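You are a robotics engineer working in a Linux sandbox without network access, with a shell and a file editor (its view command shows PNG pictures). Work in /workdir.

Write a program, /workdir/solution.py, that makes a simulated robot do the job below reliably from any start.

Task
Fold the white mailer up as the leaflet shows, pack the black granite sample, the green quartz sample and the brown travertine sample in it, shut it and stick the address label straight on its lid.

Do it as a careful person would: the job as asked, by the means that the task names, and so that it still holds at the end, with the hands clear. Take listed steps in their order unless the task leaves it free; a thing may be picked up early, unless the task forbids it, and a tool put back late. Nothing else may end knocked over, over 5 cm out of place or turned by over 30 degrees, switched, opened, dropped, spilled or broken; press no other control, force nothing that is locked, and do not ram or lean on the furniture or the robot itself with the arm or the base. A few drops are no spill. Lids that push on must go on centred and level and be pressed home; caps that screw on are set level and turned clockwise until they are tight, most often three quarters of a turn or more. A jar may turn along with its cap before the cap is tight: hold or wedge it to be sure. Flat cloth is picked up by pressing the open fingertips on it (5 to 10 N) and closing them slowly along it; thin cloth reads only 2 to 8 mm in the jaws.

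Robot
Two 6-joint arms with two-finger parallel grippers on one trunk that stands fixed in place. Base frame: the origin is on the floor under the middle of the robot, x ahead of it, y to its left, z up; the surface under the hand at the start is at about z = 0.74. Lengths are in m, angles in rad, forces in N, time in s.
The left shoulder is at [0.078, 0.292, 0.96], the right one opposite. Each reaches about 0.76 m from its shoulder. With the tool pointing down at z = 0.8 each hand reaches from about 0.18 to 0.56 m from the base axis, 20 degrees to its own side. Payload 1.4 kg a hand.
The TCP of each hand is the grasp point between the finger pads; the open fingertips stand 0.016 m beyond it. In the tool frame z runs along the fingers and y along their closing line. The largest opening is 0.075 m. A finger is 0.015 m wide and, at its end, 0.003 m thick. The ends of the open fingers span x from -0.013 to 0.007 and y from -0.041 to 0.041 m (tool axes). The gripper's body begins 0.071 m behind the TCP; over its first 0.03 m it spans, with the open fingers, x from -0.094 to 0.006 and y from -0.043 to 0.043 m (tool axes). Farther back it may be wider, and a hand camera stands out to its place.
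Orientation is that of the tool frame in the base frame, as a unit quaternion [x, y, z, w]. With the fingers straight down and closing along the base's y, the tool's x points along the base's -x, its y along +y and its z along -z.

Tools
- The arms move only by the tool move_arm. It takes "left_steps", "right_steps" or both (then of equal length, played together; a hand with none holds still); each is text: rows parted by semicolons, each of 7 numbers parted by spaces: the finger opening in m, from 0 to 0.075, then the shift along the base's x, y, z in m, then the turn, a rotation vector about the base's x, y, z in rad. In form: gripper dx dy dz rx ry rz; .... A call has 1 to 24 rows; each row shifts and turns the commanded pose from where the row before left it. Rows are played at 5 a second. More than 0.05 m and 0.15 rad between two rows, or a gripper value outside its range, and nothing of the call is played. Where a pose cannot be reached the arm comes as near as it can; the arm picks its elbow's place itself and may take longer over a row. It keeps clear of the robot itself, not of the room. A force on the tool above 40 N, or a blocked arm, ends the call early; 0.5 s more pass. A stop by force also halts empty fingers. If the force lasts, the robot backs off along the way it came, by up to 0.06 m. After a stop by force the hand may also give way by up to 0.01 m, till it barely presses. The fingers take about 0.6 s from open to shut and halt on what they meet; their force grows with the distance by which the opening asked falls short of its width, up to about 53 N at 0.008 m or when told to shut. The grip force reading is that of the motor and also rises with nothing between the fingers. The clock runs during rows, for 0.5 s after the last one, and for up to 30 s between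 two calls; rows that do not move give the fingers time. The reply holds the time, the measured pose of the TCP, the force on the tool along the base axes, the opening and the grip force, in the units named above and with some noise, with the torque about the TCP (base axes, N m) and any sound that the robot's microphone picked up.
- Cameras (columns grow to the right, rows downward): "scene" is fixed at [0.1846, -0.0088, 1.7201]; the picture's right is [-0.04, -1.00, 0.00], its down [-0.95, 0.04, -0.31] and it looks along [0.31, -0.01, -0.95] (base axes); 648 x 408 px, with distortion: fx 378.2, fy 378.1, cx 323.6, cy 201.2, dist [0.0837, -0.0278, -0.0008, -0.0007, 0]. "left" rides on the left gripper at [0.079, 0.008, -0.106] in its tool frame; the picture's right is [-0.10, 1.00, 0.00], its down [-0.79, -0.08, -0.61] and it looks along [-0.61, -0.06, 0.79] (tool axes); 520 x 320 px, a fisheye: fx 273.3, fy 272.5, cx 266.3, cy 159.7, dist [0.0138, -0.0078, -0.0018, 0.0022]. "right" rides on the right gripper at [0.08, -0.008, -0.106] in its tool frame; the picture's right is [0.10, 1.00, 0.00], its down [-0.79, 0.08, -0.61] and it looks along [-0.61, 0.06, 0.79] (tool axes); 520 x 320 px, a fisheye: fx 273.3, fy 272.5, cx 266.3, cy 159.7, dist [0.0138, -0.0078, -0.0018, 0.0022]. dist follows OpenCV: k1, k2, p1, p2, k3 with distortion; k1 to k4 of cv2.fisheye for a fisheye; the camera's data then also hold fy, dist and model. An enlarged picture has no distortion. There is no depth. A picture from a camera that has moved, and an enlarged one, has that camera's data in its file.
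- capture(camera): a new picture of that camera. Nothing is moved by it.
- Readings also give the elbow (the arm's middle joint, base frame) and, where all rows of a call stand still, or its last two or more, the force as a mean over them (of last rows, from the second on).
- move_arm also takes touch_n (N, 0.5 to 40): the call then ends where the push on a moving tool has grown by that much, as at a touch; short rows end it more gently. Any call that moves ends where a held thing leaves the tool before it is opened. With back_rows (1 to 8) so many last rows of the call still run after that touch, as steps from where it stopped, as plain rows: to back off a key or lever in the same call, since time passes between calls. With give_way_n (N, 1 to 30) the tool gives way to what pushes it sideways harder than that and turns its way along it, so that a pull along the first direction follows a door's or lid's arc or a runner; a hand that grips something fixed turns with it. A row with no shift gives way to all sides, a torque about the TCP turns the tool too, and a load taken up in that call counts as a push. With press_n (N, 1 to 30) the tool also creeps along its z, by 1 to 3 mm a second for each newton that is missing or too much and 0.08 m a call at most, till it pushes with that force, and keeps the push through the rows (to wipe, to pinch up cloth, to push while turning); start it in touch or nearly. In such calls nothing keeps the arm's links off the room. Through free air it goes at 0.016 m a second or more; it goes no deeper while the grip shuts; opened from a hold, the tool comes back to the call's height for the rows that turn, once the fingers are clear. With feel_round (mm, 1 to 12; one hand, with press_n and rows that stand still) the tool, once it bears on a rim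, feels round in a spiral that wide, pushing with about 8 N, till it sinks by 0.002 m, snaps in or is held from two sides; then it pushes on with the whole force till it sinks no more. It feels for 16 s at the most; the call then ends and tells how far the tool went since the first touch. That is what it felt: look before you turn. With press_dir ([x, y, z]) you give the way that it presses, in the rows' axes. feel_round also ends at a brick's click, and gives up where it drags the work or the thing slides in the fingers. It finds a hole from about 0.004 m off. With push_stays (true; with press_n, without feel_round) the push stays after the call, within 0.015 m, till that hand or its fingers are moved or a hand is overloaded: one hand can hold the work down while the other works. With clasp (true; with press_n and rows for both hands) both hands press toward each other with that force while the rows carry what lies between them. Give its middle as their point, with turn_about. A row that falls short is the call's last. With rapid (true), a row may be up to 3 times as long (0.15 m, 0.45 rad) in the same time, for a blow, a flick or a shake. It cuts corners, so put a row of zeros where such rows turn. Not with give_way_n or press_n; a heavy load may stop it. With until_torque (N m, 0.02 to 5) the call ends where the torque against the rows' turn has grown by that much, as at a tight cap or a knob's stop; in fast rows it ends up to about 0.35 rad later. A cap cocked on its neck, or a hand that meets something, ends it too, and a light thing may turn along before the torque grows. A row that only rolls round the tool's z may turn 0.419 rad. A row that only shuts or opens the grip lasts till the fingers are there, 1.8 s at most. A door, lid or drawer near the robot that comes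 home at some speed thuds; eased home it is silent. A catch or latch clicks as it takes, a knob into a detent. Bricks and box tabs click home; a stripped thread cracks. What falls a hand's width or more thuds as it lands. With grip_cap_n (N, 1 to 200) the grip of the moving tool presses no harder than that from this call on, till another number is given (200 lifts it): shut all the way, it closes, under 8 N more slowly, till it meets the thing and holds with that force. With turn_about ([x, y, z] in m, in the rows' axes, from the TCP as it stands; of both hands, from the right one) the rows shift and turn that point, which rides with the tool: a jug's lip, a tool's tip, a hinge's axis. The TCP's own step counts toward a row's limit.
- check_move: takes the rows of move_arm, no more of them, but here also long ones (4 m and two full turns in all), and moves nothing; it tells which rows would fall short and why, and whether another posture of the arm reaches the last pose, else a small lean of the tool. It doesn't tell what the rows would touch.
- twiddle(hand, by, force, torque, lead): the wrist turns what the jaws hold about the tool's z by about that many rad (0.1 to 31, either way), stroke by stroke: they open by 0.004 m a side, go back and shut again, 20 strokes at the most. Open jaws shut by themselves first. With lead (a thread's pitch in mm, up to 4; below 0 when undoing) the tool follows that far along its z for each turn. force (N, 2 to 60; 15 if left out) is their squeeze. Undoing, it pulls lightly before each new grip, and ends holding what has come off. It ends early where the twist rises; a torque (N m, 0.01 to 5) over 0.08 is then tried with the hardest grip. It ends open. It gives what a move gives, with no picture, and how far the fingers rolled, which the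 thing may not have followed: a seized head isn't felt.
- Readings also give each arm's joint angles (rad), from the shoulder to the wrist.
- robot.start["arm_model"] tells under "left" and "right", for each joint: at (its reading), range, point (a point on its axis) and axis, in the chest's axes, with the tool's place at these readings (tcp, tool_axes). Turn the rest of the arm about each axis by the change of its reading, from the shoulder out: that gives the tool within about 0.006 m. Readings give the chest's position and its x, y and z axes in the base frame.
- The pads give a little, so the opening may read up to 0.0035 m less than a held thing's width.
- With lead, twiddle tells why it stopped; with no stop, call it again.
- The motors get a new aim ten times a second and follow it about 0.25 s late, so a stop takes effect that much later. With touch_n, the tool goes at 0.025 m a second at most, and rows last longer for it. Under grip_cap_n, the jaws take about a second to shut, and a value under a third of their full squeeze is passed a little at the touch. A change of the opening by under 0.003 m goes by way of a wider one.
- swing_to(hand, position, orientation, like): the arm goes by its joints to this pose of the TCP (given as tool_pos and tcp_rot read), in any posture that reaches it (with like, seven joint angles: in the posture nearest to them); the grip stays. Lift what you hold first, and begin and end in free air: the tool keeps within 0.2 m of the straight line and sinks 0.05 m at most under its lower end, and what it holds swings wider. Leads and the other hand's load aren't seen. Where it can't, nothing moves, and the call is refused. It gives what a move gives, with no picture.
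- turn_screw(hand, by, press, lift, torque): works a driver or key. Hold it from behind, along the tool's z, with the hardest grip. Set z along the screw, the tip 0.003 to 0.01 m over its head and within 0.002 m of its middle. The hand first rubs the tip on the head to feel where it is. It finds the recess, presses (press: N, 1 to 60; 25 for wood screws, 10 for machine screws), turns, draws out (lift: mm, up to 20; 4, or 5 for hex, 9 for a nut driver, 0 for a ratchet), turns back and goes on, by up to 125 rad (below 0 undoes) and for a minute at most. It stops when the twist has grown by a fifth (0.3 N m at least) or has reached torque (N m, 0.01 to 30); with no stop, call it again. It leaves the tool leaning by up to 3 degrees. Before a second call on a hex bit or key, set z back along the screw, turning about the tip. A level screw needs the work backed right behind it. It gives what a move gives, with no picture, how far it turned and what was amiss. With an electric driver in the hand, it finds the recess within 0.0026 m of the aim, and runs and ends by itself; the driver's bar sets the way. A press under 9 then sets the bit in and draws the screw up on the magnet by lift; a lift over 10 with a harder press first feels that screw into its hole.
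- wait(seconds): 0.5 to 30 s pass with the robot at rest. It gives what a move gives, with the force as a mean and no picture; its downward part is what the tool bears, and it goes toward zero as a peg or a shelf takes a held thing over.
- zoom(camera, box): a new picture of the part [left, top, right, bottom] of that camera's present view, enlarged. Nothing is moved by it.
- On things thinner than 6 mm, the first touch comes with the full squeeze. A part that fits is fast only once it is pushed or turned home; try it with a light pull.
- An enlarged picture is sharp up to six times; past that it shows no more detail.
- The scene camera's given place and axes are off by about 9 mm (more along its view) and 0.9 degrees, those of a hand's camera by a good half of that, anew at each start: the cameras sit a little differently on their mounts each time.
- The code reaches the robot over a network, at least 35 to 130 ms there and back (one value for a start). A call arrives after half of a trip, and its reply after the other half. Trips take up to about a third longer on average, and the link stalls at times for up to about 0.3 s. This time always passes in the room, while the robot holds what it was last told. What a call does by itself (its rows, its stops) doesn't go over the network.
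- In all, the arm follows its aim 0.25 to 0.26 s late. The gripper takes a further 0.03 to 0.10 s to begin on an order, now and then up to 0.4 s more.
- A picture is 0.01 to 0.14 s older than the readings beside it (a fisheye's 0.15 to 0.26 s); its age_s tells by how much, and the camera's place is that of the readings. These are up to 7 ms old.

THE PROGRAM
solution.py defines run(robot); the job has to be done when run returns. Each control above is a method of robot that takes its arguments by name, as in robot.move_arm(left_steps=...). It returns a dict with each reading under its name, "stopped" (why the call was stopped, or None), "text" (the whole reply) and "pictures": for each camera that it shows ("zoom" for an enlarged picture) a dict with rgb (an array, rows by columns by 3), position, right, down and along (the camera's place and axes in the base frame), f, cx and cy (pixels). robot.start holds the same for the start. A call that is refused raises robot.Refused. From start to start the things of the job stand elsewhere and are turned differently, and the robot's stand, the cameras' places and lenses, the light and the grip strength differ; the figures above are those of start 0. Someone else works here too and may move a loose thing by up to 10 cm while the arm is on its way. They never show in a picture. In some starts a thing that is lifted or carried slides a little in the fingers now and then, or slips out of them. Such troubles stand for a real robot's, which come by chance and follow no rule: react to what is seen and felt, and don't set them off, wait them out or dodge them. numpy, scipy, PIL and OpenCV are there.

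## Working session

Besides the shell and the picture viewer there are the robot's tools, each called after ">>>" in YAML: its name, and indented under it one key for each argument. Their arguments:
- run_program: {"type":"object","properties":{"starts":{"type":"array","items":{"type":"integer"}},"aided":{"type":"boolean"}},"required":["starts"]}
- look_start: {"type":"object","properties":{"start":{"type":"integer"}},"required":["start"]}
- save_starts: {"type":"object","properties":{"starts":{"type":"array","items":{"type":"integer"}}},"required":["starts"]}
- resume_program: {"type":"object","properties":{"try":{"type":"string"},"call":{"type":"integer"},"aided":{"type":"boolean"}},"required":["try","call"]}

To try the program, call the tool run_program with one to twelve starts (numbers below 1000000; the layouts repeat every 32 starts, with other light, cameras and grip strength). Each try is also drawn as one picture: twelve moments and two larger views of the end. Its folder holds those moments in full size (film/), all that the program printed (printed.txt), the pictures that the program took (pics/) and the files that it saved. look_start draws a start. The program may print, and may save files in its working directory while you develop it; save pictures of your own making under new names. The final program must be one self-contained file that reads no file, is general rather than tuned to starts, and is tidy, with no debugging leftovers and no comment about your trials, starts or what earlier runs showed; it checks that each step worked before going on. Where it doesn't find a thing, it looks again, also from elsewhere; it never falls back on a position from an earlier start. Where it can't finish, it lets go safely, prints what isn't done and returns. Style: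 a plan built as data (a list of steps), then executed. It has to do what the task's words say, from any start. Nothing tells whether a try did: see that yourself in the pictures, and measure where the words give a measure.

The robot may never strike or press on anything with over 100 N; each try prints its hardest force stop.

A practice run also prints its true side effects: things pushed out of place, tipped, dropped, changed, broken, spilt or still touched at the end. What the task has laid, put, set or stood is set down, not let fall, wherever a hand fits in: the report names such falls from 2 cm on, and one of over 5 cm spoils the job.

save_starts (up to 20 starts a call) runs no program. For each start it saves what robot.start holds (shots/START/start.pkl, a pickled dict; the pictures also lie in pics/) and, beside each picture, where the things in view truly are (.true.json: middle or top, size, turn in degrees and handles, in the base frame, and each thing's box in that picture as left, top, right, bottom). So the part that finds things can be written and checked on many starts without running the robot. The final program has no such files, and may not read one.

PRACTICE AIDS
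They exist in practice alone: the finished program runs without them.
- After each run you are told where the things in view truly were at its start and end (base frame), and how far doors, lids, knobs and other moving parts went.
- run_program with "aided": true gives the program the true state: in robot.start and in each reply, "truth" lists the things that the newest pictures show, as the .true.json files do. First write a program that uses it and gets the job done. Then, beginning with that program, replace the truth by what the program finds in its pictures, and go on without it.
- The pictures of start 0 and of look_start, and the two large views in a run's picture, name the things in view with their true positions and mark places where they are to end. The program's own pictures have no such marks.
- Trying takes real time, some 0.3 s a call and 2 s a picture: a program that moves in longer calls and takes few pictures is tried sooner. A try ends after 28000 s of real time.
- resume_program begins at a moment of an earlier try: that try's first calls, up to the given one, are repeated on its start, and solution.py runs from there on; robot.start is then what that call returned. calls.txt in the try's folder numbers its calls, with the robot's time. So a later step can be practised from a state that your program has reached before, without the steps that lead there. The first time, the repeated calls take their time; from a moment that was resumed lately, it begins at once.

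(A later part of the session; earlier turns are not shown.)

```bash
cd /workdir; ls runs | tail -8; wc -l src/* dev/*.py
```

```text
027_start12
028_start12
029_start12
030_start12
031_start12
032_start12
033_start12
034_start12
  133 src/a_geom.py
  122 src/b_arms.py
   57 dev/aid.py
   30 dev/e1.py
  113 dev/fast.py
   43 dev/geo.py
   25 dev/kin.py
   21 dev/lay.py
   67 dev/lib0.py
   23 dev/ov.py
   89 dev/plan.py
   36 dev/s025.py
   36 dev/s027.py
   13 dev/s030.py
   25 dev/s032.py
   28 dev/s034.py
    1 dev/see.py
   10 dev/t1.py
   35 dev/xp.py
  907 total
```

```bash
cd /workdir; cat src/a_geom.py src/b_arms.py
```

```text
"""Folds the mailer, packs the three stone samples, shuts the lid and sticks the label on.

Lengths are in mm and angles in degrees; poses are 4 x 4 matrices.  A hand's pose is that of
the point between its fingertips.  The mailer's frame has u to the right and v toward the lid.
"""
import cv2
import numpy as np
from scipy import ndimage, optimize
from scipy.spatial.transform import Rotation

L, R = "left", "right"
SIDE = {L: -1, R: 1}
OTHER = {L: R, R: L}
EX, EY, UP = np.eye(3)
TABLE = 740.0
CARD = 3.0
TIP = 16.0
WIDE = 75.0


# ---------------------------------------------------------------- geometry

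def unit(v):
    v = np.asarray(v, float)
    return v / np.linalg.norm(v)


def shift(*d):
    T = np.eye(4)
    T[:3, 3] = d[0] if len(d) == 1 else d
    return T


def turn(axis, angle, about=(0, 0, 0)):
    T = np.eye(4)
    T[:3, :3] = Rotation.from_rotvec(unit(axis) * np.radians(angle)).as_matrix()
    T[:3, 3] = about - T[:3, :3] @ about
    return T


def frame(at, z, y):
    z = unit(z)
    y = unit(y - z * np.dot(y, z))
    T = shift(at)
    T[:3, :3] = np.column_stack([np.cross(y, z), y, z])
    return T


def inverse(T):
    return np.linalg.inv(T)


def apply(T, points):
    return np.asarray(points, float) @ T[:3, :3].T + T[:3, 3]


def rotvec(T):
    return np.degrees(Rotation.from_matrix(T[:3, :3]).as_rotvec())


def heading(angle):
    return np.array([np.cos(np.radians(angle)), np.sin(np.radians(angle)), 0.0])


def yaw_of(T):
    return np.degrees(np.arctan2(T[1, 0], T[0, 0]))


def wrap(angle, period=360.0):
    return (angle + period / 2) % period - period / 2


def lying(x, y, yaw, z=TABLE + CARD / 2):
    return shift(x, y, z) @ turn(UP, yaw)


# ---------------------------------------------------------------- the mailer

def blank():
    """The panels of the flat blank: name -> (parent, point on the crease, way out, outline)."""
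    def both(half):
        return half + [(-u, v) for u, v in half[::-1]]

    panels = {
        "base": (None, None, None, both([(83.2, -54), (83.2, 54)])),
        "front": ("base", (0, -54), (0, -1), both([(80.3, -128.5), (80.3, -54)])),
        "back": ("base", (0, 54), (0, 1), both([(80.3, 54), (80.3, 128.5)])),
        "lid": ("back", (0, 128.5), (0, 1), both([(72.3, 128.5), (72.3, 233)])),
        "flap": ("lid", (0, 233), (0, 1), both([(67.3, 233), (67.3, 279), (60.9, 294.6), (45.3, 301)])),
    }
    ear = [(80, 57), (129.3, 57), (129.3, 110.5), (104.5, 125), (80, 126)]
    wing = [(72.3, 130.3), (96, 136.6), (114, 149), (137.5, 175.5), (137.5, 203), (72.3, 225.5)]
    for side, s in SIDE.items():
        for name, parent, at, outline in (
                ("outer", "base", 83.2, [(83.2, -55.2), (158.2, -55.2), (158.2, 55.2), (83.2, 55.2)]),
                ("top", side + " outer", 158.2, [(158.2, -51), (165, -51), (165, 51), (158.2, 51)]),
                ("inner", side + " top", 165, [(165, -51), (237.3, -48), (237.3, 48), (165, 51)]),
                ("back ear", "back", 80, ear),
                ("front ear", "front", 80, [(u, -v) for u, v in ear[::-1]]),
                ("wing", "lid", 72.3, wing)):
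            panels[side + " " + name] = (parent, (s * at, 0), (s, 0), [(s * u, v) for u, v in outline[::s]])
    return panels


PANELS = blank()


class Mailer:
    """The pose of the mailer's base and the angle of each crease."""

    def __init__(self, pose, angles=None):
        self.pose = pose
        self.angles = dict(angles or {})

    def bent(self, angles):
        return Mailer(self.pose, {**self.angles, **angles})

    def at(self, pose):
        return Mailer(pose, self.angles)

    def panel(self, name):
        """The transform from the flat blank to where this panel is."""
        parent, point, out, _ = PANELS[name]
        if parent is None:
            return self.pose
        return self.panel(parent) @ turn(np.cross([*out, 0], UP), self.angles.get(name, 0.0), np.array([*point, 0.0]))

    def point(self, name, u, v, w=0.0):
        return apply(self.panel(name), (u, v, w))

    def grip(self, name, u, v, way, flip=1):
        """A hand with the panel between its fingers, which point along `way` in the flat blank."""
        return self.panel(name) @ frame((u, v, 0), heading(way), flip * UP)


# ---------------------------------------------------------------- the arms

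SHOULDER = {L: np.array([60.0, 300, 960]), R: np.array([60.0, -300, 960])}
UPPER_ARM, FOREARM, WRIST_LINK = 264.0, np.array([245.0, 60.0]), 74.0
WRIST = np.array([-44.0, 0, -182.3])


class Trouble(Exception):
    """A step did not work out."""


def joints_for(hand, T):
    """The arm's joint angles (rad) for a hand pose, and how many degrees they keep from their ends."""
    wrist = apply(T, WRIST) - SHOULDER[hand]
    swing = np.arctan2(wrist[1], wrist[0])
    out = heading(np.degrees(swing))
    z = T[:3, 2]
    sideways = np.arcsin(np.clip(z @ np.cross(UP, out), -1, 1))
    pitch = np.arctan2(-z[2], z @ out)
    top = np.sin(pitch) * out + np.cos(pitch) * UP
    roll = np.arctan2(np.cross(T[:3, 0], top) @ z, -T[:3, 0] @ top)
    far = wrist @ out - 20 - WRIST_LINK * np.cos(pitch)
    high = wrist[2] + WRIST_LINK * np.sin(pitch)
    span, lower = np.hypot(far, high), np.linalg.norm(FOREARM)
    lift = np.arctan2(far, high) - np.arccos(np.clip((UPPER_ARM ** 2 + span ** 2 - lower ** 2) / (2 * UPPER_ARM * span), -1, 1))
    slope = np.arctan2(UPPER_ARM * np.cos(lift) - high, far - UPPER_ARM * np.sin(lift)) + np.arctan2(FOREARM[1], FOREARM[0])
    q = np.array([swing, lift, slope - lift + np.pi / 2, pitch - slope, sideways, roll])
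    spare = np.array([170, 103, 86.5, 88, 88, 118]) - np.abs(np.degrees(q) - [0, 15, 88.5, 0, 0, 0])
    return q, min(spare.min(), UPPER_ARM + lower - 8 - span)


def pose_for(hand, q):
    out = heading(np.degrees(q[0]))

    def axes(slope):
        return np.cos(slope) * out - np.sin(slope) * UP, np.sin(slope) * out + np.cos(slope) * UP

    slope = q[1] + q[2] - np.pi / 2
    along, top = axes(slope + q[3])
    wrist = SHOULDER[hand] + 20 * out + UPPER_ARM * axes(q[1])[1] + FOREARM @ axes(slope) + WRIST_LINK * along
    z = np.cos(q[4]) * along + np.sin(q[4]) * np.cross(UP, out)
    return frame(wrist, z, np.cross(top, z)) @ turn(UP, np.degrees(q[5])) @ shift(-WRIST)


class Arms:
    """Moves the hands through poses and keeps track of what they were last told."""

    def __init__(self, robot):
        self.robot = robot
        self.reply = robot.start
        self.aim = {hand: self.pose(hand) for hand in SIDE}
        self.gap = {hand: min(WIDE, self.opening(hand)) for hand in SIDE}

    def pose(self, hand):
        T = shift(1000 * np.array(self.reply[hand + "_tool_pos"]))
        T[:3, :3] = Rotation.from_quat(self.reply[hand + "_tcp_rot"]).as_matrix()
        return T @ shift(0, 0, TIP)

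    def opening(self, hand):
        return 1000 * self.reply[hand + "_opening"]

    def force(self, hand):
        return np.array(self.reply[hand + "_wrist_force"])

    def _rows(self, paths, gaps, step):
        rows = {hand: [] for hand in paths}
        for i in range(len(next(iter(paths.values())))):
            legs = {}
            for hand, poses in paths.items():
                a, b = (T @ shift(0, 0, -TIP) for T in (poses[i - 1] if i else self.aim[hand], poses[i]))
                legs[hand] = np.r_[(b - a)[:3, 3] / 1000, np.radians(rotvec(b @ inverse(a)))]
            size = max(max(np.linalg.norm(leg[:3]) * 1000, np.linalg.norm(leg[3:]) * 220) for leg in legs.values())
            count = max(1, int(np.ceil(size / step)))
            for hand, leg in legs.items():
                gap = np.broadcast_to(gaps.get(hand, self.gap[hand]), len(paths[hand]))[i]
                rows[hand] += [" ".join("%.6f" % x for x in (gap / 1000, *leg / count))] * count
        return rows

    def move(self, paths, gaps=None, step=30, **options):
        """Runs the hands through their lists of poses; True where a touch or a force ended it."""
        gaps = gaps or {}
        rows = self._rows(paths, gaps, step)
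        for hand in gaps:
            self.gap[hand] = np.ravel(gaps[hand])[-1]
        for first in range(0, len(next(iter(rows.values()))), 24):
            self.reply = self.robot.move_arm(**{hand + "_steps": ";".join(rows[hand][first:first + 24]) for hand in rows}, **options)
            short = "out of reach" in self.reply["text"]
            if self.reply["stopped"] or short:
                self.aim.update({hand: self.pose(hand) for hand in paths})
                if short or "touch_n" not in options:
                    raise Trouble(self.reply["stopped"] or self.reply["text"].split("\n")[0])
                return True
        self.aim.update({hand: poses[-1] for hand, poses in paths.items()})
        return False

    def go(self, hand, *poses, gap=None, **options):
        return self.move({hand: poses}, None if gap is None else {hand: gap}, **options)

    def swing(self, goals, gaps=None):
        """Goes by the joints, so that no wrist runs into its end on the way."""
        ends = {hand: (joints_for(hand, self.aim[hand])[0], joints_for(hand, T)[0]) for hand, T in goals.items()}
        count = 1 + int(max(np.abs(b - a).max() for a, b in ends.values()) / 0.25)
        self.move({hand: [pose_for(hand, a + (b - a) * (i + 1) / count) for i in range(count)] for hand, (a, b) in ends.items()}, gaps)

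    def jaws(self, hand, gap, **options):
        self.go(hand, *[self.aim[hand]] * 3, gap=gap, **options)

    def settle(self, goals, rounds=1):
        """Makes up for what the soft joints fall short of the goals."""
        for _ in range(rounds):
            self.move({hand: [T @ inverse(self.pose(hand)) @ self.aim[hand]] for hand, T in goals.items()})

    def unload(self, hand):
        """Takes the place of a hand that bears nothing as what it was told."""
        self.aim[hand] = self.pose(hand)

    def press(self, hand, force):
        """Lets a hand that touches something bear down on it from now on."""
        self.go(hand, *[self.aim[hand]] * 8, press_n=force, press_dir=[0, 0, -1], push_stays=True)
        self.unload(hand)
```

```bash
cd /workdir; for f in aid s027 s030 s032 s034 fast; do echo "#### $f"; cat dev/$f.py; done; echo "### solution"; cat solution.py
```

```text
#### aid
import sys; sys.path.insert(0,'/workdir/dev')
from plan import *
exec(open('/workdir/src/b_arms.py').read())
NAMES={'front wall':'front','back wall':'back','lid':'lid'}
for s_ in SIDE: NAMES.update({s_+' outer wall':s_+' outer',s_+' wall top':s_+' top',s_+' inner wall':s_+' inner',s_+' front ear':s_+' front ear',s_+' back ear':s_+' back ear',s_+' lid wing':s_+' wing'})
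MID={'base':(0,0),'front':(0,-91.3),'back':(0,91.3),'lid':(0,181),'flap':(0,266)}
for s_,k_ in SIDE.items(): MID.update({s_+' outer':(k_*121,0),s_+' top':(k_*161.8,0),s_+' inner':(k_*202,0),s_+' front ear':(k_*104,-90.2),s_+' back ear':(k_*104,90.2),s_+' wing':(k_*99.3,181)})
def pname(n):
    n=n.replace('white mailer ','')
    return NAMES.get(n,'flap' if 'flap' in n else None)
class Truth:
    def __init__(s): s.M=None; s.things={}
    def __call__(s,reply):
        T={t['name']:t for t in reply.get('truth',[])}; s.things.update(T); s.seen=set()
        m=T.get('white mailer')
        if s.M is None: s.M=Mailer(lying(*(1000*np.array(m['centre'][:2])),m['yaw']))
        A=dict(s.M.angles); obs=[]
        for n,t in T.items():
            k=pname(n)
            if k and 'now' in t: A[k]=t['now']; obs.append((k,t)); s.seen.add(k)
        M0=Mailer(np.eye(4),A); P=[];Q=[]
        def known(k): return k=='base' or (k in s.seen and known(PANELS[k][0]))
        for k,t in obs:
            if known(k): P.append(M0.point(k,*MID[k])); Q.append(np.array(t['centre'])*1000+[0,0,0.3])
        if m and 'lid' not in s.seen and False: P.append(np.zeros(3)); Q.append(np.array(m['centre'])*1000)
        if len(P)>=3:
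            P=np.array(P);Q=np.array(Q); r=Rotation.align_vectors(Q-Q.mean(0),P-P.mean(0))[0].as_matrix()
            X=np.eye(4); X[:3,:3]=r; X[:3,3]=Q.mean(0)-r@P.mean(0); s.err=np.abs(apply(X,P)-Q).max()
        else: X=s.M.pose; s.err=-1
        s.M=Mailer(X,A); return s.M
def euler(T): return Rotation.from_matrix(T[:3,:3]).as_euler('ZXY',degrees=True)
def posed(x,y,z,yaw,pitch=0,roll=0): return shift(x,y,z)@turn(UP,yaw)@turn(EX,pitch)@turn(EY,roll)
def sh(n): return ''.join(w[0] for w in n.split()).upper() if ' ' in n else n
def f1(v,n=0): return '('+' '.join('%.*f'%(n,x) for x in v)+')'
class Dev:
    def __init__(s,robot):
        sys.stdout=open('log.txt','w',buffering=1); s.a=Arms(robot); s.T=Truth(); s.r=robot
        if 'truth' in robot.start: s.T(robot.start)
    def M(s): return s.T(s.a.reply)
    def box(s,tag=''):
        M=s.M(); snd=[l for l in s.a.reply['text'].split('\n') if 'sound' in l or 'click' in l or 'thud' in l]
        print('  ',tag,'t=%.0f'%s.a.reply.get('time_s',0),f1(M.pose[:3,3]),f1(euler(M.pose)),'e%.0f'%s.T.err,' '.join('%s=%.0f%s'%(sh(k),v,'' if k in s.T.seen else '?') for k,v in sorted(M.angles.items()) if abs(v)>0.7),*snd)
    def hand(s,h,tag='',M=None):
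        a=s.a; P=a.pose(h); D=P@inverse(a.aim[h])
        print(tag,h[0].upper(),f1(P[:3,3]),'d',f1(P[:3,3]-a.aim[h][:3,3]),f1(rotvec(D)),'F',f1(a.force(h)),'g%.1f'%a.opening(h))
    def inhand(s,h,name):
        X=inverse(s.M().panel(name))@s.a.pose(h)
        print('   ',h,'in',name,f1(X[:3,3]),'z',f1(X[:3,2],2),'y',f1(X[:3,1],2))

def guarded(f):
    def run(robot):
        D=Dev(robot)
        try: f(D)
        except Trouble as e:
            print('TROUBLE',e); print(D.a.reply['text'][:900]); D.box('end')
            import traceback; print(''.join(traceback.format_tb(e.__traceback__)[1:3])[-600:])
    return run
#### s027
import sys; sys.path.insert(0,'/workdir/dev')
from fast import *
def down(x,y,z): return frame((x,y,z),-UP,EY)
def first(D,M):
    a=D.a
    a.swing({L:down(300,330,930),R:down(330,-230,930)},{R:0})
    H=M.pose@frame((35,0,1.5),(-0.35,0,-1),-EX)
    a.swing({R:shift(0,0,50)@H}); a.go(R,shift(0,0,15)@H); a.go(R,shift(0,0,-15)@H,touch_n=7); a.press(R,20)
    g=60
    def P(s,h,lean,skew,yaw,cx=-6):
        return M.pose@shift(-237.3+s,0,h-1.5)@turn(EY,-lean)@turn(UP,-yaw)@turn(EX,skew)@frame((0,0,0),-UP,EX*-1)@shift(-cx,-g/2,0)
    a.swing({L:P(-14,60,12,-4,10)},{L:g}); a.unload(L); a.go(L,P(-14,15,12,-4,10)); a.go(L,P(-14,-15,12,-4,10),touch_n=6)
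    z0=(a.pose(L)-P(-14,0,12,-4,10))[2,3]; S=shift(0,0,z0)
    a.go(L,*[S@P(*x) for x in [(20,-1,12,-4,10),(23,30,12,-4,10)]],step=6); D.box('lift')
    a.go(L,*[S@P(*x) for x in [(23,30,12,30,10),(23,30,12,30,-10),(23,30,25,0,-10,6),(23,28,45,0,0,6),(25,26,64,0,0,6),(45,18,64,0,0,6)]],step=14); D.box('walk')
    a.go(L,M.bent({'left outer':8,'left top':9,'left inner':9}).grip('left inner',-194,0,0,-1),gap=25,step=10); a.jaws(L,0); D.box('grip'); D.inhand(L,'left inner')
    a.go(R,shift(0,0,80)@a.aim[R]); a.swing({R:down(300,-330,950)},{R:60})
def carried(T,A): return Mailer(T,droop(T,A))
def GL(M): return M.grip('left inner',-194,0,0,-1)
def front(D,M):
    a=D.a
    a.go(L,shift(0,0,170)@a.aim[L],step=20); D.box('up')
    P0=np.array((428,-3,960,-40,-18,32.)); P1=np.array((439,-32,958,-77,59,25.))
    def at(t,ang): return carried(fposed(*(P0+(P1-P0)*t)),{'front':ang})
    def GR(m): return m.grip('front',50,-96,90,-1)
    m=at(0,0); a.swing({L:GL(m),R:GR(m)@shift(0,0,-70)}); a.settle({L:GL(m)}); D.box('P0'); print(m.angles); D.r.capture(camera='scene'); D.r.capture(camera='right')
    print('err of R grip',f1((inverse(GR(m))@GR(D.M()))[:3,3]))
    a.go(R,GR(m)); a.jaws(R,0); D.box('gripped'); D.inhand(R,'front')
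    for ts in ((.1,.2,.3),(.4,.5,.6),(.7,.8,.9,1)):
        ms=[at(t,135*t) for t in ts]; a.move({L:[GL(m) for m in ms],R:[GR(m) for m in ms]},step=20); D.box('tw'); D.hand(L); D.hand(R)
    D.r.capture(camera='scene')
    ms=[at(t,135*t) for t in (.9,.8,.7,.63)]; a.move({L:[GL(m) for m in ms],R:[GR(m) for m in ms]},step=20); D.box('back')
    a.jaws(R,40); a.go(R,a.aim[R]@shift(0,0,-70)); D.box('free'); D.inhand(L,'left inner'); D.r.capture(camera='scene')
def run(robot):
    D=Dev(robot); a=D.a; M=D.M(); D.box()
    first(D,M); front(D,M)
#### s030
import sys; sys.path.insert(0,'/workdir/dev')
from s027 import *
def hinged(x,y,h,yaw,slope,p): return shift(x,y,TABLE+h)@turn(UP,yaw)@turn(EY,slope)@turn(EX,p)@shift(0,-54,0)
def back(D,hold=20):
    a=D.a
    def G(x,h,yaw,slope,p): return GL(Mailer(hinged(x,-63,h,yaw,slope,p)))
    a.swing({L:G(450,270,-86,20,-45),R:down(250,-380,960)}); D.box('start'); D.r.capture(camera='scene')
    for x in ((435,170,-89,16,-50),(410,100,-91,12,-58),(400,70,-93,10,-75),(400,55,-94,8,-95),(400,45,-94,8,-115),(400,45,-94,8,-135),(400,45,-94,8,-145)):
        a.go(L,G(*x),step=20); D.box(str(x)); D.hand(L); print(f1(np.degrees(a.reply['left_joint angles'])))
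    D.r.capture(camera='scene'); D.r.wait(seconds=hold)
    for x in ((400,50,-94,8,-115),(400,60,-94,10,-90),(400,110,-92,14,-70),(420,180,-86,20,-30),(420,180,-80,20,0)):
        a.go(L,G(*x),step=20); D.box(str(x))
    D.r.capture(camera='scene')
#### s032
import sys; sys.path.insert(0,'/workdir/dev')
from s030 import *
def tool(h,at,out,fwd,spin):
    z=-unit([np.tan(np.radians(out)),np.tan(np.radians(fwd)),1]); T=frame(at,z,np.cross(z,heading(spin-90)))
    if h==L: T=np.diag([-1,1,1,1.])@T@np.diag([1,-1,1,1.])
    return T
def setdown(D,B):
    a=D.a; G=GL(Mailer(B,{'left outer':8,'left top':9,'left inner':9}))
    a.swing({L:shift(0,0,150)@G}); a.go(L,shift(0,0,10)@G,step=15); a.settle({L:G}); D.box('down'); a.jaws(L,30); a.go(L,a.aim[L]@shift(0,0,-55),step=15); a.go(L,shift(0,0,100)@a.aim[L]); D.box('let go')
def hold(D,h,M,u=35,v=0,out=35,fwd=0,spin=70):
    a=D.a; H=M.pose@tool(h,(u,v,1.5),out,fwd,spin); U=shift(0,0,110)@H
    a.swing({h:U},{h:0}); a.go(h,shift(0,0,20)@H); a.settle({h:shift(0,0,20)@H}); a.go(h,shift(0,0,-30)@a.aim[h],touch_n=7); a.press(h,18); D.hand(h,'hold')
EAR={'front':((32,-12,-60),(25,0,-60),(22,18,-60)),'back':((45,0,-20),(38,-12,-40),(30,-25,-60))}
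def ear(D,h,end,peak=140,wait=8):
    a=D.a; M=D.M(); n='%s %s ear'%(h,end); j=-1 if end=='front' else 1; w0=M.angles[end]
    def P(ang,w=-5,r=120):
        wall=np.interp(ang,(0,20,60,100),(w0,w0+12,w0+12,w0))
        m=Mailer(np.eye(4),M.angles).bent({n:ang,end:wall}); p0,p1=(m.point(n,SIDE[h]*r,j*x,w)*[SIDE[h],1,1] for x in (57,100))
        tip=p0+(p1-p0)*max((12-p0[2])/(p1[2]-p0[2]),0.2)
        return M.pose@tool(h,tip,*[np.interp(ang,(0,75,150),c) for c in zip(*EAR[end])])
    S=P(0,-16); U=shift(0,0,30)@S@shift(0,0,-70); a.swing({h:U},{h:0}); a.go(h,shift(0,0,10)@S); a.settle({h:S}); D.hand(h,'at ear'); off=shift((a.aim[h]-S)[:3,3])
    for angs in ((0,20),(40,),(60,80),(100,120),(peak,)):
        a.go(h,*[off@P(x) for x in angs],step=12); D.box(n+str(angs)); D.hand(h)
    D.r.wait(seconds=wait)
    a.go(h,*[off@P(x) for x in (115,90,65,50)],step=15); a.go(h,shift(0,0,30)@off@P(45,-12)@shift(0,0,-70)); D.box('rest')
#### s034
import sys; sys.path.insert(0,'/workdir/dev')
from s032 import *
def mir(T): return np.diag([-1,1,1,1.])@T@np.diag([1,-1,1,1.])
def sided(h,T): return T if h==R else mir(T)
def raise_side(D,h):
    a=D.a; M=D.M(); g=60
    def P(s,hh,lean,skew,yaw,cx=-6):
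        return M.pose@sided(h,mir(shift(-237.3+s,0,hh-1.5)@turn(EY,-lean)@turn(UP,-yaw)@turn(EX,skew)@frame((0,0,0),-UP,-EX)@shift(-cx,-g/2,0)))
    a.swing({h:P(-14,110,12,-4,10)},{h:g}); a.go(h,P(-14,15,12,-4,10)); a.settle({h:P(-14,15,12,-4,10)}); o=(a.aim[h]-P(-14,15,12,-4,10))[:3,3]; a.go(h,shift(0,0,-30)@a.aim[h],touch_n=6)
    z0=(a.pose(h)-P(-14,0,12,-4,10))[2,3]; S=shift(o[0],o[1],z0); print('z0',z0,o)
    a.go(h,*[S@P(*x) for x in [(20,-1,12,-4,10),(23,30,12,-4,10)]],step=6); D.box('lift')
    a.go(h,*[S@P(*x) for x in [(23,30,12,30,10),(23,30,12,30,-10),(23,30,25,0,-10,6),(23,30,45,0,0,6),(35,35,50,0,0,6)]],step=14); D.box('walk')
    def Q(phi,lean,r=118): return M.pose@sided(h,tool(R,(83+r*np.cos(np.radians(phi))+3,0,r*np.sin(np.radians(phi))),lean,0,0)@shift(0,g/2,0))
    for phi,lean in ((30,50),(45,45),(60,40),(75,30),(90,20),(102,10)):
        a.go(h,Q(phi,lean),step=15); D.box('phi %d'%phi)
    D.r.wait(seconds=6); a.go(h,Q(80,25),Q(60,40),Q(45,45),step=15); a.go(h,a.aim[h]@shift(0,0,-60)); D.box('raised')
def roll_side(D,h,v=-5):
    a=D.a; M=D.M()
    def Q(u,hh,lean,fwd,g=75): return M.pose@sided(h,tool(R,(u,v,hh),lean,fwd,0)@shift(0,-g/2,0))
    phi=np.radians(M.angles[h+' outer']); S=Q(83+130*np.cos(phi)+25,130*np.sin(phi)-10,30,-10)
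    a.go(h,S@shift(0,0,-70)@shift(0,-30,0),gap=75); a.go(h,S@shift(0,-30,0),S); a.settle({h:S}); off=shift((a.aim[h]-S)[:3,3]); D.box('outside')
    for x in ((125,122,25,-15),(88,132,20,-20),(55,125,20,-25),(33,106,20,-25),(22,80,20,-25),(18,55,10,-25),(16,30,3,-25),(16,14,0,-25)):
        a.go(h,off@Q(*x),step=12); D.box(str(x)); D.hand(h)
    D.r.capture(camera=h); D.r.capture(camera='scene')
    for g in (55,40,28,18,10,6):
        a.go(h,off@Q(86-g,14,0,-25,g),gap=g,step=8,grip_cap_n=25); D.box('g %d'%g); D.hand(h)
    D.r.capture(camera=h)
    a.go(h,off@Q(60,14,0,-25,40),gap=40); D.box('open'); a.go(h,shift(0,0,100)@a.aim[h]); D.box('done'); D.r.capture(camera=h); D.r.capture(camera='scene')
#### fast
import sys; sys.path.insert(0,'/workdir/dev')
from aid import *
from scipy.spatial import ConvexHull
import geo as _g
def rot(axis,a):
    x,y,z=axis; c=np.cos(np.radians(a)); s=np.sin(np.radians(a)); C=1-c
    return np.array([[c+x*x*C,x*y*C-z*s,x*z*C+y*s],[y*x*C+z*s,c+y*y*C,y*z*C-x*s],[z*x*C-y*s,z*y*C+x*s,c+z*z*C]])
def fposed(x,y,z,yaw,pitch=0,roll=0):
    T=np.eye(4); T[:3,:3]=rot((0,0,1),yaw)@rot((1,0,0),pitch)@rot((0,1,0),roll); T[:3,3]=x,y,z; return T
def finv(T):
    I=np.eye(4); I[:3,:3]=T[:3,:3].T; I[:3,3]=-I[:3,:3]@T[:3,3]; return I
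PN=list(PANELS)
def chain(A):
    X={}
    for n in PN:
        p,pt,o,_=PANELS[n]
        if p is None: X[n]=np.eye(4); continue
        a=A.get(n,0)
        if a==0: X[n]=X[p]; continue
        T=np.eye(4); T[:3,:3]=rot((o[1],-o[0],0),a); c=np.array([*pt,0.]); T[:3,3]=c-T[:3,:3]@c; X[n]=X[p]@T
    return X
def edgepts(o,step=12):
    o=np.array(o,float); P=[]
    for a,b in zip(o,np.roll(o,-1,0)):
        n=max(1,int(np.linalg.norm(b-a)/step)); P+=[a+(b-a)*i/n for i in range(n)]
    return np.c_[np.array(P),np.zeros(len(P))]
EP={n:edgepts(PANELS[n][3]) for n in PN}
AREA={};CEN={}
for n in PN:
    m=cv2.moments(np.array(PANELS[n][3],np.float32)); AREA[n]=abs(m['m00']); CEN[n]=np.array([m['m10']/m['m00'],m['m01']/m['m00'],0])
RHO=0.75/sum(AREA.values())
def planes(P):
    e=ConvexHull(P).equations; return np.unique(np.round(e,4),axis=0)
def bx(x,y,z): return np.array([[a,b,c] for a in x for b in y for c in z],float)
def finger(d0,d1):
    P=[]
    for d in (d0,d1):
        xb=np.interp(d,_g.PROF[:,0],_g.PROF[:,1]); t=np.interp(d,_g.PROF[:,0],_g.PROF[:,2]); P+=list(bx((xb,6),(0,t),(-d,)))
    return np.array(P)
_H={}
def hand(h,g):
    k=(h,round(g))
    if k in _H: return _H[k]
    s=-1 if h==R else 1; F=[finger(0,35)+[0,g/2,0],finger(35,50)+[0,g/2,0],finger(50,70)+[0,g/2,0]]; F+=[f*[1,-1,1] for f in F]
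    t=np.arange(8)*np.pi/4
    B=[bx((-94,6),(-45,45),(-96,-70)),np.array([[-44+33*np.cos(a),33*np.sin(a),z] for a in t for z in (-216,-96)]),bx((-94,-70),(-16,16),(-126,-96)),bx((-14,80),(s*8-5,s*8+5),(-140,-130)),bx((72,100),(s*8-13,s*8+13),(-144,-118))]
    def pack(parts):
        E=[planes(p) for p in parts]; n=max(len(e) for e in E)
        return np.array([np.vstack([e]+[e[:1]]*(n-len(e))) for e in E]),np.unique(np.vstack(parts),axis=0)
    _H[k]=pack(F),pack(B); return _H[k]
def sd(E,P): return (np.einsum('abk,nk->nab',E[:,:,:3],P)+E[:,:,3]).max(2).min(1)
import plan as _p
_NE=max(len(_p._ED[n][0]) for n in PN)
_N=np.array([np.vstack([_p._ED[n][0]]+[_p._ED[n][0][:1]]*(_NE-len(_p._ED[n][0]))) for n in PN]); _C=np.array([np.r_[_p._ED[n][1],[_p._ED[n][1][0]]*(_NE-len(_p._ED[n][1]))] for n in PN])
class Shape:
    def __init__(s,T,A):
        X=chain(A); s.X={n:T@X[n] for n in PN}; s.S=np.array([s.X[n] for n in PN])
        s.P=np.vstack([EP[n]@s.X[n][:3,:3].T+s.X[n][:3,3] for n in PN])
    own=np.concatenate([[i]*len(EP[n]) for i,n in enumerate(PN)])
    def dist(s,P):
        Q=np.einsum('pnk,pkj->pnj',P[None]-s.S[:,None,:3,3],s.S[:,:3,:3])
        o=(np.einsum('pnk,pek->pne',Q[:,:,:2],_N)-_C[:,None]).max(2); w=np.abs(Q[:,:,2])-1.5
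        return np.where(o>0,np.hypot(o,np.maximum(w,0)),w)
    def grip(s,n,u,v,way,flip):
        z=np.array([np.cos(np.radians(way)),np.sin(np.radians(way)),0]); G=np.eye(4); G[:3,2]=z; G[2,1]=flip; G[1,1]=0; G[:3,0]=(-flip*z[1],flip*z[0],0); G[:3,3]=u,v,0
        return s.X[n]@G
def cross(a,b): return np.array([a[1]*b[2]-a[2]*b[1],a[2]*b[0]-a[0]*b[2],a[0]*b[1]-a[1]*b[0]])
def arm(h,T):
    W=T[:3,:3]@WRIST+T[:3,3]; S0=SHOULDER[h]; az=np.arctan2(W[1]-S0[1],W[0]-60); er=np.array([np.cos(az),np.sin(az),0]); et=np.array([-er[1],er[0],0])
    z=T[:3,2]; zt=z@et; phi=np.arctan2(-z[2],z@er); l=np.cos(phi)*er-np.sin(phi)*UP; n=np.sin(phi)*er+np.cos(phi)*UP
    q6=np.arctan2(cross(n,-T[:3,0])@z,-T[:3,0]@n); P4=W-74*l; S=S0+20*er; r=(P4-S)@er; hh=P4[2]-960; D=np.hypot(r,hh); a,b=264,252.2; Dc=min(max(D,30),a+b-.01)
    q2=np.arctan2(r,hh)-np.arccos((a*a+Dc*Dc-b*b)/(2*a*Dc)); E=S+a*(np.sin(q2)*er+np.cos(q2)*UP); f=P4-E; fp=np.arctan2(-f[2],f@er)+np.arctan2(60,245)
    q=np.degrees([az,q2,fp-q2+np.pi/2,phi-fp,np.arcsin(min(1,max(-1,zt))),q6])
    m=min(118-q[1],q[1]+88,175-q[2],88-abs(q[3]),80-abs(q[4]),118-abs(q[5]),(a+b-D-8)/2,(np.hypot(*(W-S0)[:2])-110)/2)
    C=np.array([E+f*t for t in (0,.17,.34,.51,.68,.85)]+[S+(E-S)*.4,S+(E-S)*.7,P4,W+n*40,W,(P4+W)/2])
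    return q,m,C
RAD=np.array([40.]*6+[42,42,36,35,33,33])
def margins(h,T,g,S,skip=(),floor=TABLE):
    (FE,FV),(BE,BV)=hand(h,g); q,m,C=arm(h,T); Fw=FV@T[:3,:3].T+T[:3,3]; Bw=BV@T[:3,:3].T+T[:3,3]
    out={'joint':m,'floor':min(Bw[:,2].min(),(C[:,2]-RAD).min())-floor,'chest':min(chest(np.vstack([Fw,Bw])).min(),(chest(C[8:])-RAD[8:]).min())}
    if S is not None:
        Q=(S.P-T[:3,3])@T[:3,:3]; d=S.dist(np.vstack([Fw,Bw,C])); nf=len(Fw); ok=np.array([n not in skip for n in PN]); near=np.abs(Q-[0,0,-100]).max(1)<170
        d[:,-len(C):]-=RAD; body=d[:,nf:].min(); fing=d[ok,:nf].min()
        if near.any():
            body=min(body,sd(BE,Q[near]).min()); k=near&ok[S.own]
            if k.any(): fing=min(fing,sd(FE,Q[k]).min())
        out['body']=body; out['fing']=fing
    return out,(T,Fw,Bw,C,FE,BE,q)
def between(a,b):
    d=(np.linalg.norm(a[3][:,None]-b[3],axis=2)-RAD[:,None]-RAD).min()
    for x,y in((a,b),(b,a)):
        Q=(np.vstack([y[1],y[2],y[3]])-x[0][:3,3])@x[0][:3,:3]; s=np.minimum(sd(x[4],Q),sd(x[5],Q)); s[-len(RAD):]-=RAD; d=min(d,s.min())
    return d
def droop(T,A,side=L):
    """angles of the held side chain under the blank's weight"""
    A=dict(A); cs=[side+' outer',side+' top',side+' inner']
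    for it in range(2):
        X=chain(A); G={n:(T@X[n]@np.r_[CEN[n],1])[:3] for n in PN}; res={}
        for i,c in enumerate(cs):
            p,pt,o,_=PANELS[c]; P=(T@X[p]@np.r_[pt,0,1])[:3]; ax=T[:3,:3]@np.array([o[1],-o[0],0.])
            r=sum(AREA[n]*RHO*(G[n]-P) for n in PN if n not in cs[i:]); m=-cross(r,(0,0,-1))@ax
            res[c]=np.degrees(m/(560*(110 if i==0 else 102)/102))
        A.update(res)
    return A
def cma(f,x0,s0,iters=60,lam=24,seed=0):
    rng=np.random.default_rng(seed); n=len(x0); m=np.zeros(n); x0=np.array(x0,float); s0=np.array(s0,float); C=np.eye(n); sg=1.; mu=lam//2
    w=np.log(mu+.5)-np.log(np.arange(1,mu+1)); w/=w.sum(); me=1/(w**2).sum(); cs=(me+2)/(n+me+5); ds=1+cs; cc=4/(n+4); c1=2/((n+1.3)**2+me); cm=min(1-c1,2*(me-2+1/me)/((n+2)**2+me)); ps=np.zeros(n); pc=np.zeros(n); best=(f(x0),x0)
    for it in range(iters):
        D,B=np.linalg.eigh(C); D=np.sqrt(np.maximum(D,1e-12)); Z=rng.standard_normal((lam,n)); Y=(Z*D)@B.T; X=x0+(m+sg*Y)*s0; v=np.array([f(x) for x in X]); o=np.argsort(v)[:mu]
        if v[o[0]]<best[0]: best=(v[o[0]],X[o[0]])
        y=w@Y[o]; m=m+sg*y; ps=(1-cs)*ps+np.sqrt(cs*(2-cs)*me)*(B@(w@Z[o])); pc=(1-cc)*pc+np.sqrt(cc*(2-cc)*me)*y
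        C=(1-c1-cm)*C+c1*np.outer(pc,pc)+cm*(Y[o].T*w)@Y[o]; sg*=np.exp(cs/ds*(np.linalg.norm(ps)/np.sqrt(n)-1))
    return best
### solution
import sys; sys.path.insert(0,'/workdir/dev')
from s034 import *
@guarded
def run(D):
    a=D.a; D.T.M=Mailer(posed(388,-59,741.5,-89),{'front':74,'back':61,'right front ear':76,'right back ear':78}); a.gap[L]=0; a.gap[R]=0
    raise_side(D,R); roll_side(D,R)
```

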